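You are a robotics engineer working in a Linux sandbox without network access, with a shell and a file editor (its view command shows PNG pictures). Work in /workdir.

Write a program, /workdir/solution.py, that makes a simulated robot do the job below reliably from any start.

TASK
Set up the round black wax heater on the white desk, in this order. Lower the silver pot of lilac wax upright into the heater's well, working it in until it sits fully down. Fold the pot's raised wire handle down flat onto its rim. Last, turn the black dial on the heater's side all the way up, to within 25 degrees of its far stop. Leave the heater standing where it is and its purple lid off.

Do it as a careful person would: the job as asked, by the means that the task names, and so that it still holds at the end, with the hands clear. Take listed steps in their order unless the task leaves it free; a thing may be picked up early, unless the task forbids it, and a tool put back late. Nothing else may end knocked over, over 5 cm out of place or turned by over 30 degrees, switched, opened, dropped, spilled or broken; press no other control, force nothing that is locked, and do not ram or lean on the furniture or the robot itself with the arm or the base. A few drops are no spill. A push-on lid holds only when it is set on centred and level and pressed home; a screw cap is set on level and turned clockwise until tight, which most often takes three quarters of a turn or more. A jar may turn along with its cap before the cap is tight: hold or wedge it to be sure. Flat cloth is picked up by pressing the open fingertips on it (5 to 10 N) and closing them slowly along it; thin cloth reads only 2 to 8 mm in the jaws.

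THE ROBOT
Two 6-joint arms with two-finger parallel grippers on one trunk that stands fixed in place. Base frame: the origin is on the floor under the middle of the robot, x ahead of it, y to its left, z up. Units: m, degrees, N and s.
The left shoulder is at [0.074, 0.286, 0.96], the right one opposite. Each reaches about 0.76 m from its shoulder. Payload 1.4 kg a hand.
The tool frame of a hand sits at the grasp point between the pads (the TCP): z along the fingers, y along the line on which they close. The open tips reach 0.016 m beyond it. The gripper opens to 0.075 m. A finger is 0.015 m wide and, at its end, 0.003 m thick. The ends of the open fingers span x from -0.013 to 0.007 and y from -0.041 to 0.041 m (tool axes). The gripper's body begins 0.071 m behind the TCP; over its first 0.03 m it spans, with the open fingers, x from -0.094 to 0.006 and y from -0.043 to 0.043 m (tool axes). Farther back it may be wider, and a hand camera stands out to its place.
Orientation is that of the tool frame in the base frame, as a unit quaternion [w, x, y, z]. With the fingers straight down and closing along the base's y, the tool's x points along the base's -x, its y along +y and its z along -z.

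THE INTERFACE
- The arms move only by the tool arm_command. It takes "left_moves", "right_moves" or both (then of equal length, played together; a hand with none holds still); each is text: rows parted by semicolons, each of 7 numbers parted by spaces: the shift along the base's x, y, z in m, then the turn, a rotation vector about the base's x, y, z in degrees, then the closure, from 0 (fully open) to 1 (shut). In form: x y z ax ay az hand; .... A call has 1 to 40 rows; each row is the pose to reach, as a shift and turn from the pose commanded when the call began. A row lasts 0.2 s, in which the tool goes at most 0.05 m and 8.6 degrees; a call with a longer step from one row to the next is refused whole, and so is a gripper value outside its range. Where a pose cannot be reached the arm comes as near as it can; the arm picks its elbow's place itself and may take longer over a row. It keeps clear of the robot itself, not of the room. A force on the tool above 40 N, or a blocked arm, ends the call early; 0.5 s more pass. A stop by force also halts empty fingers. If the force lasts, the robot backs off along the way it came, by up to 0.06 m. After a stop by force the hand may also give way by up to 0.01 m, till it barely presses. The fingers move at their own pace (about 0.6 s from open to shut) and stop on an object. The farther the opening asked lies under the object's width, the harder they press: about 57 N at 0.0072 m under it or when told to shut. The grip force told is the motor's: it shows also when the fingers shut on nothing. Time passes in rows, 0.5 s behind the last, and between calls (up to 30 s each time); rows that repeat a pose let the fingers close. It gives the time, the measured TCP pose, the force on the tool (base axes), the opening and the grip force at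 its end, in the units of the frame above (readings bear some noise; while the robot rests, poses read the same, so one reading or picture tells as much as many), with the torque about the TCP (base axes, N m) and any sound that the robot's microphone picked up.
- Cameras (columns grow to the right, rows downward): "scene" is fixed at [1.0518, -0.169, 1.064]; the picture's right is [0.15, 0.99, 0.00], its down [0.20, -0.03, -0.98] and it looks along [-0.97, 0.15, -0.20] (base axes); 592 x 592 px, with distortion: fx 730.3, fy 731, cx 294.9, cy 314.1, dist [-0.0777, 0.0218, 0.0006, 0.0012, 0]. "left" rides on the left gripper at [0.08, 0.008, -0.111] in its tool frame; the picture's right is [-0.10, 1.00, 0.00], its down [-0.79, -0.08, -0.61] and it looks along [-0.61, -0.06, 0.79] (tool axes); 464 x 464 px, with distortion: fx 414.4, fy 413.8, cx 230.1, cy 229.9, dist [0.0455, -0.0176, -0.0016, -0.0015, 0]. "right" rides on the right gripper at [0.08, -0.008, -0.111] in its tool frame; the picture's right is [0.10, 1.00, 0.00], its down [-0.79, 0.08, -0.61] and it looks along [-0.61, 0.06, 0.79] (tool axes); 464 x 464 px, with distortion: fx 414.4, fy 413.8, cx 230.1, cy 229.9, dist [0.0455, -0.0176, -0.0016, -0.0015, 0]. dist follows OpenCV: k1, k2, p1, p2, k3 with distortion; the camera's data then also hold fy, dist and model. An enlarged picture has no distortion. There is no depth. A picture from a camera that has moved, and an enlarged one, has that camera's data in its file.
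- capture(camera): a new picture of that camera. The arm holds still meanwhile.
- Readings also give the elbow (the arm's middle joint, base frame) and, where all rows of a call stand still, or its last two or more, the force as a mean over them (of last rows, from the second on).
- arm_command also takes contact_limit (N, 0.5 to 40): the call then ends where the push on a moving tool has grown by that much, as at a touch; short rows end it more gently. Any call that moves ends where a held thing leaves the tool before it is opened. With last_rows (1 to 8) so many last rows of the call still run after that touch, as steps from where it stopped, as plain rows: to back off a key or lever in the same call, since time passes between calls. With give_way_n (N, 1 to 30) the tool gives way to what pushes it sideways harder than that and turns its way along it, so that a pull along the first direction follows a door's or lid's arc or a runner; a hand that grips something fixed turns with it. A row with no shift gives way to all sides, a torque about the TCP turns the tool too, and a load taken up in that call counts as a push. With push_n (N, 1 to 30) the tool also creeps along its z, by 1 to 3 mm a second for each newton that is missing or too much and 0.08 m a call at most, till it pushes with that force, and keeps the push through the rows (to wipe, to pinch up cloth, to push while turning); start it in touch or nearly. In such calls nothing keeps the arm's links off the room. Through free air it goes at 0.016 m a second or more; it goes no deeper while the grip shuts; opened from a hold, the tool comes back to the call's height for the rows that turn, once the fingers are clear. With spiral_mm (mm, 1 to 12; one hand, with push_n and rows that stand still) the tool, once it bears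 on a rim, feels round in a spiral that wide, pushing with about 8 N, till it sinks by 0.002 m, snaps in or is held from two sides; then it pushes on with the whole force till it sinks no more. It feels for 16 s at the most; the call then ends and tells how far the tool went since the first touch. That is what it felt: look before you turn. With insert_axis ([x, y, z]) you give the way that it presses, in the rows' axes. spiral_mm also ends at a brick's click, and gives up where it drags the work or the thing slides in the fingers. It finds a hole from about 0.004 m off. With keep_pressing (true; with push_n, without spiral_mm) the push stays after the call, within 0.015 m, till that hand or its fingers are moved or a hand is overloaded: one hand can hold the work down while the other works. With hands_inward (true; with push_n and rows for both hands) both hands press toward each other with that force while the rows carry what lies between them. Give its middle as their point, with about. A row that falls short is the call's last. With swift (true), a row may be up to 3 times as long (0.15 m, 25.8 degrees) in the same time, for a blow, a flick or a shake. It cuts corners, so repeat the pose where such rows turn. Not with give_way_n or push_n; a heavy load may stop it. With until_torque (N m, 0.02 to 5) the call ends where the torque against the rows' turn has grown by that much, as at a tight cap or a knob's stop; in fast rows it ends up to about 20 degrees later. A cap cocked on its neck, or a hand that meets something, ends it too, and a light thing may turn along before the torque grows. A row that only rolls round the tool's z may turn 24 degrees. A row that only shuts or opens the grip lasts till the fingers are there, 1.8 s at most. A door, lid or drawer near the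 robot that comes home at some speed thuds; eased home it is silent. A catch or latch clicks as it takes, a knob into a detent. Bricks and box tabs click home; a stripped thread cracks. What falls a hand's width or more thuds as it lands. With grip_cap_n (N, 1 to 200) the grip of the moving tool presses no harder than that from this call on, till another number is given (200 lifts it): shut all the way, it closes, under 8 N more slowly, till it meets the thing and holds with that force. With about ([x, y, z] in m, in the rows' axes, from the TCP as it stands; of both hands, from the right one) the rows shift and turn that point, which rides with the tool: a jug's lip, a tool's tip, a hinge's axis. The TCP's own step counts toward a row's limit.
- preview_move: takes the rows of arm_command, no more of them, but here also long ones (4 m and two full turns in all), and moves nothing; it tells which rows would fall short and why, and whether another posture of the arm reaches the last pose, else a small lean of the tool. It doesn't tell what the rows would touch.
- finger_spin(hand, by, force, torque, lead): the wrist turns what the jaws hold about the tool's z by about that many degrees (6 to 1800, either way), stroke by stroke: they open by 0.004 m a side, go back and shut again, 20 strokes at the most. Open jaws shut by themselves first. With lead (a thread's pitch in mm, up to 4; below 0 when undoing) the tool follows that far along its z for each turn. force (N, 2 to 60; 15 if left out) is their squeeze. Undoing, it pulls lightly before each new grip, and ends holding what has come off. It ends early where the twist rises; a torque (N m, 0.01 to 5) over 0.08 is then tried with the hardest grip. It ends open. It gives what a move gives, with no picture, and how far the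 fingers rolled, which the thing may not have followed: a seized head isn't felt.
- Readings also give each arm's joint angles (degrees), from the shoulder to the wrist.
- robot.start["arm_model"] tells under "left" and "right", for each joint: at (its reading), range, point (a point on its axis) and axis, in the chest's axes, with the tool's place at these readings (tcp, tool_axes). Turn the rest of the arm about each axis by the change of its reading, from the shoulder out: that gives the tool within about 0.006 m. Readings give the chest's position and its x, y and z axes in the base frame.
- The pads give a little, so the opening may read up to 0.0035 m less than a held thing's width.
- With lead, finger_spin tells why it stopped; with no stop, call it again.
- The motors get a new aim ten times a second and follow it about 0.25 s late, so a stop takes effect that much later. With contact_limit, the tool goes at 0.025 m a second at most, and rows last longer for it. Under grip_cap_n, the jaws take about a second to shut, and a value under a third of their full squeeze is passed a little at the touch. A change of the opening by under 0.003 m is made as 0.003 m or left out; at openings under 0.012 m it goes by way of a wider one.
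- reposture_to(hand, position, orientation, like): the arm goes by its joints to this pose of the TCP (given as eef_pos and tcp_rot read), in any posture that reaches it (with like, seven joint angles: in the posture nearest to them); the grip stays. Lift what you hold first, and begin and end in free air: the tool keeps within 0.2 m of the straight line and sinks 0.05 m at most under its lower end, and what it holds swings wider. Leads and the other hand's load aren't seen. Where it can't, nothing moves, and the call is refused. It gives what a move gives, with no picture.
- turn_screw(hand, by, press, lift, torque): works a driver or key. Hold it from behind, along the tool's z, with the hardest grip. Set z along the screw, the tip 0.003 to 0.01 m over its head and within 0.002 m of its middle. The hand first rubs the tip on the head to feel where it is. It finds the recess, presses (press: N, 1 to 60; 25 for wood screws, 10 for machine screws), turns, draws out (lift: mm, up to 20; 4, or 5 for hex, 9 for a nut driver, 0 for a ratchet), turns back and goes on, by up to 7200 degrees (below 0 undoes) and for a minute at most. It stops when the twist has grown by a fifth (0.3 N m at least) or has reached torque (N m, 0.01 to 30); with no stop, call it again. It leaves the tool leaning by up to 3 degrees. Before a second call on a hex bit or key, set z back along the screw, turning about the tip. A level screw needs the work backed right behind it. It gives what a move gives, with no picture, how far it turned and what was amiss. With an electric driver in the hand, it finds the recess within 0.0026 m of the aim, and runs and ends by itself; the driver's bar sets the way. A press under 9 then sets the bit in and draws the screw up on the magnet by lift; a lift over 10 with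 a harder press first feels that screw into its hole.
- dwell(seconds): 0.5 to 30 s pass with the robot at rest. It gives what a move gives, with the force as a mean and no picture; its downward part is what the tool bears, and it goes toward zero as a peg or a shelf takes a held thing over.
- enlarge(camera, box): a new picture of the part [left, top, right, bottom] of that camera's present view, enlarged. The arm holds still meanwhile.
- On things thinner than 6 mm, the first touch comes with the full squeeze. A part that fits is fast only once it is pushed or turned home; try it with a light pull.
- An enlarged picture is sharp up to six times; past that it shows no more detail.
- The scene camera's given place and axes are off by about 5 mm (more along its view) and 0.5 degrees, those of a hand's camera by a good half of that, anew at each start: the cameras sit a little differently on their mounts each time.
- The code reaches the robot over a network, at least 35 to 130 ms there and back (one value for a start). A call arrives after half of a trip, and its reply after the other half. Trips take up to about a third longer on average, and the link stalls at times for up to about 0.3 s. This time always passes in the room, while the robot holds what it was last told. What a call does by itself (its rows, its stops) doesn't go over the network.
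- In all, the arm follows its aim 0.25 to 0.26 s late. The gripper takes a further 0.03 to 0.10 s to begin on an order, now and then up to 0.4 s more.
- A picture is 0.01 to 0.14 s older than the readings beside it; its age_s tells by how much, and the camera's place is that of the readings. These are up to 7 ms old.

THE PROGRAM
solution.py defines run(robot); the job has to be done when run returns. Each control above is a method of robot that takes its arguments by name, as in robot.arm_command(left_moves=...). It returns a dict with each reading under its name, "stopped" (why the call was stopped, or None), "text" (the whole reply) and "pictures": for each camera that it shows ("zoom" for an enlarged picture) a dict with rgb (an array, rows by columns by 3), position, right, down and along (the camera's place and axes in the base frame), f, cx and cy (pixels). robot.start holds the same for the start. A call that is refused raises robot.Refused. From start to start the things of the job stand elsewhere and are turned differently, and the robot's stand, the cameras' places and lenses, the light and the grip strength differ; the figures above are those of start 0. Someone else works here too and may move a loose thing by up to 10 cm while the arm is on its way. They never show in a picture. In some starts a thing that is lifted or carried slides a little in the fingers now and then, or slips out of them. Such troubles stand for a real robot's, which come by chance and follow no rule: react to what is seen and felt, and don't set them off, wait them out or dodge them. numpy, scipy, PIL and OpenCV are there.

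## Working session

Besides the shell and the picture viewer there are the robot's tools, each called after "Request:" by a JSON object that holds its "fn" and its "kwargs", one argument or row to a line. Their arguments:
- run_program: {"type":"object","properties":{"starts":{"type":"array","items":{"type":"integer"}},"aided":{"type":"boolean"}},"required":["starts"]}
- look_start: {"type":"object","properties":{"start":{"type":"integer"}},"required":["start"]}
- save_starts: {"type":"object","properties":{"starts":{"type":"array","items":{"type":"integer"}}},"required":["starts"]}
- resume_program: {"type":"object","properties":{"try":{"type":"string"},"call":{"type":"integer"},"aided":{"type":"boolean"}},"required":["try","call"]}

Start 0 reads:
clock: 0.0
left_eef_pos: [0.2673, 0.0527, 0.9789]
left_tcp_rot: [-0.002, 0.002, 1.0, 0.007]
left_force: [0.2, 0.0, 1.0]
left_ft_torque: [0.01, 0.02, -0.03]
left_width: 0.0749
left_grip_force: 0.1
left_joint angles: [44.8, 18.4, 0.0, 83.4, 78.9, 90.4, 44.6]
left_elbow: [0.133, 0.227, 1.2109]
right_eef_pos: [0.2767, -0.1864, 1.0171]
right_tcp_rot: [-0.002, 0.001, 1.0, 0.003]
right_force: [-0.4, -0.5, 0.1]
right_ft_torque: [0.03, 0.04, 0.01]
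right_width: 0.0749
right_grip_force: 0.0
right_joint angles: [23.3, 3.1, 0.0, 93.0, 83.9, 89.6, 23.4]
right_elbow: [0.092, -0.2859, 1.2241]
chest position: [-0.0, 0.0, 0.9598]
chest axes: [[1.0, 0.0, 0.0], [0.0, 1.0, 0.0], [0.0, 0.0, 1.0]]
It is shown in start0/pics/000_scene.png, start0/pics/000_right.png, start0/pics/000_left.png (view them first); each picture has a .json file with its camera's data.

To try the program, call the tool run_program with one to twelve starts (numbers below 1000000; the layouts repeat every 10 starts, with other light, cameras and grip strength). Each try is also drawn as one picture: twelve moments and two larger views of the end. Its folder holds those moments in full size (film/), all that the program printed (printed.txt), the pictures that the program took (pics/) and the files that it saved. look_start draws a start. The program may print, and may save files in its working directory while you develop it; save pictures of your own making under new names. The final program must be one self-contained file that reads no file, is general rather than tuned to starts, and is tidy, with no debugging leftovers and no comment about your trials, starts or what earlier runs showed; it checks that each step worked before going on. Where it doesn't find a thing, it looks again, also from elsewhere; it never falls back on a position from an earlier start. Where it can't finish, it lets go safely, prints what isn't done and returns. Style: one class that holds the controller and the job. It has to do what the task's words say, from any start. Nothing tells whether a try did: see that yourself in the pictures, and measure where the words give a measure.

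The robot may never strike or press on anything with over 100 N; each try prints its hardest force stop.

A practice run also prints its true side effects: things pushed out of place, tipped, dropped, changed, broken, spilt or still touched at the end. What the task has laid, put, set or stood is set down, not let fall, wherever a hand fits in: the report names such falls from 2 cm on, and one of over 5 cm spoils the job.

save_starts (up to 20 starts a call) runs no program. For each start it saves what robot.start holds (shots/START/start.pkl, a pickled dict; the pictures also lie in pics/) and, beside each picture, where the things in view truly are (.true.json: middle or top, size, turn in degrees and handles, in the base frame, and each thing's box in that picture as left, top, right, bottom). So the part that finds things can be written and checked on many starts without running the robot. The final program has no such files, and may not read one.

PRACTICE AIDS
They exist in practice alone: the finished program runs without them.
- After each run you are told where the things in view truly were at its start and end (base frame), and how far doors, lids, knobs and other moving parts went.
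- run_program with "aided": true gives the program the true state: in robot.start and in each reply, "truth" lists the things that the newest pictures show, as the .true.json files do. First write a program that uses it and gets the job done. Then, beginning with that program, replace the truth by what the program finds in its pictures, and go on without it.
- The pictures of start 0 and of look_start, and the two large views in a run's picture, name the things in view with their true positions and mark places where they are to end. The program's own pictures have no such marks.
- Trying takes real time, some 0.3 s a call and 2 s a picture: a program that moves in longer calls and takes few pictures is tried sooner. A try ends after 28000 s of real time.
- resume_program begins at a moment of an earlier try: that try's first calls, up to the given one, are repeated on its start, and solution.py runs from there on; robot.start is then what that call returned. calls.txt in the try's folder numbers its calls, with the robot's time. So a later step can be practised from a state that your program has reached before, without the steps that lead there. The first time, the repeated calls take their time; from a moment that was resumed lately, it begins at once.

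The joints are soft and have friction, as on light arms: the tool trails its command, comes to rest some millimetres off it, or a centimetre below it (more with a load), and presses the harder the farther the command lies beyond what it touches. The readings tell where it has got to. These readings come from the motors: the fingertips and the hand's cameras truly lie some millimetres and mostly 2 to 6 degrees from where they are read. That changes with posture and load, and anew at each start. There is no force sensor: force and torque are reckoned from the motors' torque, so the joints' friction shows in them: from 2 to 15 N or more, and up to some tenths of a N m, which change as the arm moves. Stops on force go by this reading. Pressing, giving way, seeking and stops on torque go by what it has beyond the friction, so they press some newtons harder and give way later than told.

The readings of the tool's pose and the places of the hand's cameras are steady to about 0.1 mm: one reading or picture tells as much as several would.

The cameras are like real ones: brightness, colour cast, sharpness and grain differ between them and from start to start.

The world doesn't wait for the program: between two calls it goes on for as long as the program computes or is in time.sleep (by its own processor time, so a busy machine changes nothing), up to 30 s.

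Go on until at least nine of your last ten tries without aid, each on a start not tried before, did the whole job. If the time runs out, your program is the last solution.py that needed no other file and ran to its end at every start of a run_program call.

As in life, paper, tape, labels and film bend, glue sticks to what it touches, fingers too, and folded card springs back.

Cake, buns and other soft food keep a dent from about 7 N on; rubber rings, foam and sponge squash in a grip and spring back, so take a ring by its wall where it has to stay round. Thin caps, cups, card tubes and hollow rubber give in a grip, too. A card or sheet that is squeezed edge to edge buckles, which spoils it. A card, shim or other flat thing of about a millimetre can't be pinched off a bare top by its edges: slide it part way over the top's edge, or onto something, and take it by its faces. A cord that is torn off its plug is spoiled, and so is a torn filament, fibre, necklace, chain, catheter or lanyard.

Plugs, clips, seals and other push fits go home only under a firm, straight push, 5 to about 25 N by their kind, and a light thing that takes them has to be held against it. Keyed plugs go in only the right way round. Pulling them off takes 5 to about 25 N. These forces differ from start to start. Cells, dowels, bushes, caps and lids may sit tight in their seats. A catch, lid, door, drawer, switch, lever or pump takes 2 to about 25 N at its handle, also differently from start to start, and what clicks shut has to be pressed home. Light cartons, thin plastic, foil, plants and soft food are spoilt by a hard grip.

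```bash
cd /workdir; ls -laR . | head -50; cat start0/pics/*.json; nproc; python3 -V
```

```text
.:
total 16
drwxr-xr-x  4 agent agent 4096 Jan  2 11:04 .
drwxr-xr-x 22 root  root  4096 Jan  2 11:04 ..
drwxr-xr-x  2 agent agent 4096 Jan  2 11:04 pics
drwxr-xr-x  3 agent agent 4096 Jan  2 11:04 start0

./pics:
total 8
drwxr-xr-x 2 agent agent 4096 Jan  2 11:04 .
drwxr-xr-x 4 agent agent 4096 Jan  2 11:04 ..

./start0:
total 12
drwxr-xr-x 3 agent agent 4096 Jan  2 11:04 .
drwxr-xr-x 4 agent agent 4096 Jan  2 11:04 ..
drwxr-xr-x 2 agent agent 4096 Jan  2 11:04 pics

./start0/pics:
total 1164
drwxr-xr-x 2 agent agent   4096 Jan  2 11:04 .
drwxr-xr-x 3 agent agent   4096 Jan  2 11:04 ..
-rw-r--r-- 1 agent agent    278 Jan  1  1970 000_left.json
-rw-r--r-- 1 agent agent 318440 Jan  1  1970 000_left.png
-rw-r--r-- 1 agent agent    279 Jan  1  1970 000_right.json
-rw-r--r-- 1 agent agent 334936 Jan  1  1970 000_right.png
-rw-r--r-- 1 agent agent    272 Jan  1  1970 000_scene.json
-rw-r--r-- 1 agent agent 515385 Jan  1  1970 000_scene.png
{"position": [0.1866, 0.0591, 1.0913], "right": [0.0996, 0.9949, 0.0117], "down": [0.7889, -0.086, 0.6086], "along": [0.6065, -0.0514, -0.7934], "f": 414.4, "cx": 230.1, "cy": 229.9, "fy": 413.8, "dist": [0.0455, -0.0176, -0.0016, -0.0015, 0], "model": "radial", "age_s": 0.025}{"position": [0.1965, -0.1946, 1.1291], "right": [-0.0966, 0.9953, 0.0044], "down": [0.7891, 0.0739, 0.6099], "along": [0.6067, 0.0623, -0.7925], "f": 414.4, "cx": 230.1, "cy": 229.9, "fy": 413.8, "dist": [0.0455, -0.0176, -0.0016, -0.0015, 0], "model": "radial", "age_s": 0.029}{"position": [1.0518, -0.169, 1.064], "right": [0.1503, 0.9886, 0.0], "down": [0.1974, -0.03, -0.9799], "along": [-0.9687, 0.1473, -0.1997], "f": 730.3, "cx": 294.9, "cy": 314.1, "fy": 731.0, "dist":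 [-0.0777, 0.0218, 0.0006, 0.0012, 0], "model": "radial", "age_s": 0.033}2
Python 3.13.15
```

View /workdir/start0/pics/000_scene.png

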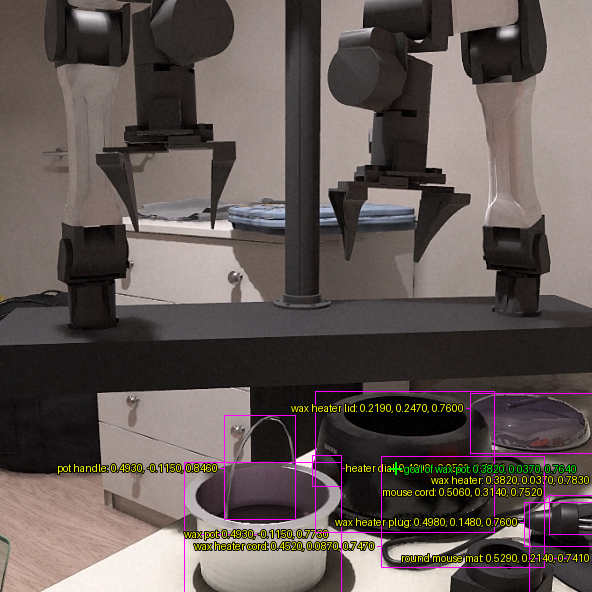

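View /workdir/start0/pics/000_right.png

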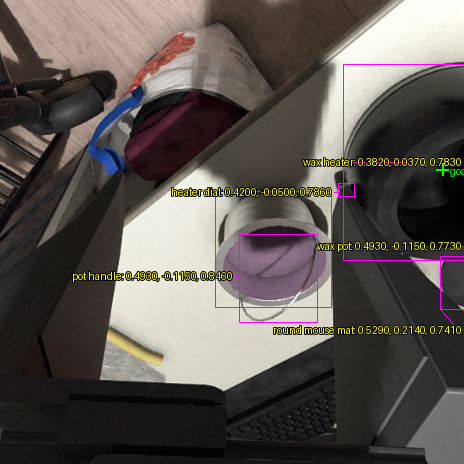

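View /workdir/start0/pics/000_left.png

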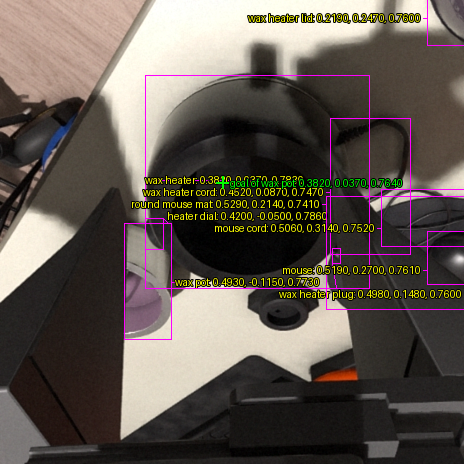

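Request:
{"fn": "save_starts", "kwargs": {
  "starts": [0,1,2,3,4,5,6,7,8,9,10,11,12,13,14,15,16,17,18,19]
}}

```text
shots/0: start.pkl, pics/000_scene.true.json, pics/000_right.true.json, pics/000_left.true.json
shots/1: start.pkl, pics/000_scene.true.json, pics/000_right.true.json, pics/000_left.true.json
shots/2: start.pkl, pics/000_scene.true.json, pics/000_right.true.json, pics/000_left.true.json
shots/3: start.pkl, pics/000_scene.true.json, pics/000_right.true.json, pics/000_left.true.json
shots/4: start.pkl, pics/000_scene.true.json, pics/000_right.true.json, pics/000_left.true.json
shots/5: start.pkl, pics/000_scene.true.json, pics/000_right.true.json, pics/000_left.true.json
shots/6: start.pkl, pics/000_scene.true.json, pics/000_right.true.json, pics/000_left.true.json
shots/7: start.pkl, pics/000_scene.true.json, pics/000_right.true.json, pics/000_left.true.json
shots/8: start.pkl, pics/000_scene.true.json, pics/000_right.true.json, pics/000_left.true.json
shots/9: start.pkl, pics/000_scene.true.json, pics/000_right.true.json, pics/000_left.true.json
shots/10: start.pkl, pics/000_scene.true.json, pics/000_right.true.json, pics/000_left.true.json
shots/11: start.pkl, pics/000_scene.true.json, pics/000_right.true.json, pics/000_left.true.json
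shots/12: start.pkl, pics/000_scene.true.json, pics/000_right.true.json, pics/000_left.true.json
shots/13: start.pkl, pics/000_scene.true.json, pics/000_right.true.json, pics/000_left.true.json
shots/14: start.pkl, pics/000_scene.true.json, pics/000_right.true.json, pics/000_left.true.json
shots/15: start.pkl, pics/000_scene.true.json, pics/000_right.true.json, pics/000_left.true.json
shots/16: start.pkl, pics/000_scene.true.json, pics/000_right.true.json, pics/000_left.true.json
shots/17: start.pkl, pics/000_scene.true.json, pics/000_right.true.json, pics/000_left.true.json
shots/18: start.pkl, pics/000_scene.true.json, pics/000_right.true.json, pics/000_left.true.json
shots/19: start.pkl, pics/000_scene.true.json, pics/000_right.true.json, pics/000_left.true.json
```

```bash
cd /workdir; ls shots/0 shots/0/pics; cat shots/0/pics/000_scene.true.json; echo; python3 -c "
import pickle
d=pickle.load(open('shots/0/start.pkl','rb'))
for k,v in d.items():
    if k=='pictures':
        for c,p in v.items(): print(c,{a:(b if a!='rgb' else b.shape) for a,b in p.items()})
    else: print(k,repr(v))
"
```

```text
shots/0:
pics
start.pkl

shots/0/pics:
000_left.json
000_left.png
000_left.true.json
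000_right.json
000_right.png
000_right.true.json
000_scene.json
000_scene.png
000_scene.true.json
{"time_s": 0.0, "things": [{"name": "wax pot", "centre": [0.493, -0.115, 0.773], "size": [0.11, 0.107, 0.066], "yaw": 145.0, "tilt": 0, "foot_top_z": [0.74, 0.806], "box": [184, 462, 341, 601]}, {"name": "wax heater well", "top": [0.382, 0.037, 0.764], "size": [0.112, 0.112], "yaw": -45.0}, {"name": "pot handle", "centre": [0.493, -0.115, 0.846], "handles": [[0.493, -0.115, 0.868]], "moves": "turns", "axis": [-0.82, 0.57, 0.0], "pivot": [0.493, -0.115, 0.809], "now": 90.0, "shut_open": [0.0, 100.0], "box": [224, 415, 295, 519]}, {"name": "heater dial", "centre": [0.42, -0.05, 0.786], "handles": [[0.42, -0.05, 0.786]], "moves": "turns", "axis": [-0.4, 0.91, 0.0], "pivot": [0.417, -0.043, 0.786], "now": 0.0, "shut_open": [0.0, 240.0], "box": [312, 455, 341, 486]}, {"name": "wax heater", "centre": [0.382, 0.037, 0.783], "size": [0.176, 0.176, 0.087], "yaw": -45.0, "tilt": 0, "foot_top_z": [0.74, 0.827], "box": [315, 391, 494, 532]}, {"name": "wax heater lid", "centre": [0.219, 0.247, 0.76], "size": [0.155, 0.155, 0.04], "yaw": -45.0, "tilt": 0, "foot_top_z": [0.74, 0.78], "box": [470, 393, 592, 453]}, {"name": "wax heater cord", "centre": [0.452, 0.087, 0.747], "corners": [[0.396, 0.177, 0.75], [0.339, 0.152, 0.756], [0.498, -0.011, 0.743], [0.516, 0.012, 0.744]], "top_z": 0.758, "box": [381, 456, 544, 567]}, {"name": "wax heater plug", "centre": [0.498, 0.148, 0.76], "size": [0.036, 0.036, 0.064], "yaw": -27.0, "tilt": 94, "foot_top_z": [0.738, 0.783], "box": [524, 502, 601, 546]}, {"name": "round mouse mat", "centre": [0.529, 0.214, 0.741], "size": [0.196, 0.196, 0.003], "yaw": -45.0, "tilt": 0, "foot_top_z": [0.74, 0.743], "box": [529, 502, 614, 609]}, {"name": "mouse", "centre":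 [0.519, 0.27, 0.761], "size": [0.059, 0.112, 0.036], "yaw": -37.0, "tilt": 0, "foot_top_z": [0.743, 0.779]}, {"name": "mouse cord", "centre": [0.506, 0.314, 0.752], "corners": [[0.619, 0.426, 0.744], [0.558, 0.488, 0.75], [0.421, 0.185, 0.744], [0.456, 0.169, 0.745]], "top_z": 0.803, "box": [549, 495, 614, 534]}]}
stopped None
text 'clock: 0.0\nleft_eef_pos: [0.2673, 0.0527, 0.9789]\nleft_tcp_rot: [-0.002, 0.002, 1.0, 0.007]\nleft_force: [0.2, 0.0, 1.0]\nleft_ft_torque: [0.01, 0.02, -0.03]\nleft_width: 0.0749\nleft_grip_force: 0.1\nleft_joint angles: [44.8, 18.4, 0.0, 83.4, 78.9, 90.4, 44.6]\nleft_elbow: [0.133, 0.227, 1.2109]\nright_eef_pos: [0.2767, -0.1864, 1.0171]\nright_tcp_rot: [-0.002, 0.001, 1.0, 0.003]\nright_force: [-0.4, -0.5, 0.1]\nright_ft_torque: [0.03, 0.04, 0.01]\nright_width: 0.0749\nright_grip_force: 0.0\nright_joint angles: [23.3, 3.1, 0.0, 93.0, 83.9, 89.6, 23.4]\nright_elbow: [0.092, -0.2859, 1.2241]\nchest position: [-0.0, 0.0, 0.9598]\nchest axes: [[1.0, 0.0, 0.0], [0.0, 1.0, 0.0], [0.0, 0.0, 1.0]]'
clock 0.0
left_eef_pos [0.2673, 0.0527, 0.9789]
left_tcp_rot [-0.002, 0.002, 1.0, 0.007]
left_force [0.2, 0.0, 1.0]
left_ft_torque [0.01, 0.02, -0.03]
left_width 0.0749
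left_grip_force 0.1
left_joint angles [44.8, 18.4, 0.0, 83.4, 78.9, 90.4, 44.6]
left_elbow [0.133, 0.227, 1.2109]
right_eef_pos [0.2767, -0.1864, 1.0171]
right_tcp_rot [-0.002, 0.001, 1.0, 0.003]
right_force [-0.4, -0.5, 0.1]
right_ft_torque [0.03, 0.04, 0.01]
right_width 0.0749
right_grip_force 0.0
right_joint angles [23.3, 3.1, 0.0, 93.0, 83.9, 89.6, 23.4]
right_elbow [0.092, -0.2859, 1.2241]
chest position [-0.0, 0.0, 0.9598]
chest axes [[1.0, 0.0, 0.0], [0.0, 1.0, 0.0], [0.0, 0.0, 1.0]]
scene {'position': array([ 1.0518, -0.169 ,  1.064 ]), 'right': array([0.1503, 0.9886, 0.    ]), 'down': array([ 0.1974, -0.03  , -0.9799]), 'along': array([-0.9687,  0.1473, -0.1997]), 'f': 730.3, 'cx': 294.9, 'cy': 314.1, 'fy': 731.0, 'dist': array([-0.0777,  0.0218,  0.0006,  0.0012,  0.    ]), 'model': 'radial', 'age_s': 0.033, 'rgb': (592, 592, 3)}
right {'position': array([ 0.1965, -0.1946,  1.1291]), 'right': array([-0.0966,  0.9953,  0.0044]), 'down': array([0.7891, 0.0739, 0.6099]), 'along': array([ 0.6067,  0.0623, -0.7925]), 'f': 414.4, 'cx': 230.1, 'cy': 229.9, 'fy': 413.8, 'dist': array([ 0.0455, -0.0176, -0.0016, -0.0015,  0.    ]), 'model': 'radial', 'age_s': 0.029, 'rgb': (464, 464, 3)}
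left {'position': array([0.1866, 0.0591, 1.0913]), 'right': array([0.0996, 0.9949, 0.0117]), 'down': array([ 0.7889, -0.086 ,  0.6086]), 'along': array([ 0.6065, -0.0514, -0.7934]), 'f': 414.4, 'cx': 230.1, 'cy': 229.9, 'fy': 413.8, 'dist': array([ 0.0455, -0.0176, -0.0016, -0.0015,  0.    ]), 'model': 'radial', 'age_s': 0.025, 'rgb': (464, 464, 3)}
arm_model {'left': {'at': [44.78, 18.36, 0.0, 83.44, 78.86, 90.45, 44.61], 'range': [[-148.0, 173.0], [-88.0, 118.0], [0.0, 0.0], [2.0, 175.0], [-88.0, 88.0], [2.0, 178.0], [-118.0, 118.0]], 'point': [[0.06, 0.3, -0.0409], [0.0742, 0.2859, 0.0], [0.0742, 0.2859, 0.0], [0.1332, 0.2273, 0.2506], [0.3121, 0.0497, 0.2592], [0.3396, 0.0225, 0.1848], [0.3114, 0.0508, 0.1499]], 'axis': [[0.0, 0.0, -1.0], [0.7044, 0.7098, 0.0], [0.0, 0.0, 0.0], [0.7044, 0.7098, 0.0], [0.7044, 0.7098, 0.0], [0.7097, -0.7044, -0.0114], [0.0026, -0.0136, 0.9999]], 'slides': [False, False, False, False, False, False, False], 'tcp': [0.2671, 0.0527, 0.0191], 'tool_axes': [[-1.0, 0.0031, 0.0027], [0.0031, 0.9999, 0.0136], [-0.0026, 0.0136, -0.9999]]}, 'right': {'at': [23.34, 3.13, 0.0, 92.96, 83.94, 89.64, 23.44], 'range': [[-148.0, 173.0], [-88.0, 118.0], [0.0, 0.0], [2.0, 175.0], [-88.0, 88.0], [2.0, 178.0], [-118.0, 118.0]], 'point': [[0.06, -0.3, -0.0409], [0.0784, -0.2921, 0.0], [0.0784, -0.2921, 0.0], [0.0916, -0.2864, 0.2636], [0.3211, -0.1873, 0.2973], [0.3573, -0.1717, 0.2233], [0.321, -0.1872, 0.188]], 'axis': [[0.0, 0.0, 1.0], [-0.3962, 0.9182, 0.0], [0.0, 0.0, 0.0], [-0.3962, 0.9182, 0.0], [-0.3962, 0.9182, 0.0], [-0.9182, -0.3962, 0.0004], [-0.0029, 0.0055, -1.0]], 'slides': [False, False, False, False, False, False, False], 'tcp': [0.2766, -0.1864, 0.0571], 'tool_axes': [[-1.0, 0.0017, 0.0029], [0.0017, 1.0, 0.0055], [-0.0029, 0.0055, -1.0]]}}
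```

```bash
cd /workdir; mkdir -p view; python3 -c "
from PIL import Image
import pickle,numpy as np
for name,rng in (('a',range(0,4)),('b',range(4,7)),('c',range(7,10))):
    rows=[]
    for s in rng:
        d=pickle.load(open(f'shots/{s}/start.pkl','rb'))
        ims=[np.array(Image.fromarray(d['pictures'][c]['rgb']).resize((500,500))) for c in ('scene','right','left')]
        rows.append(np.hstack(ims))
    Image.fromarray(np.vstack(rows)).save(f'view/m_{name}.png')
"
```

```text
(no output)
```

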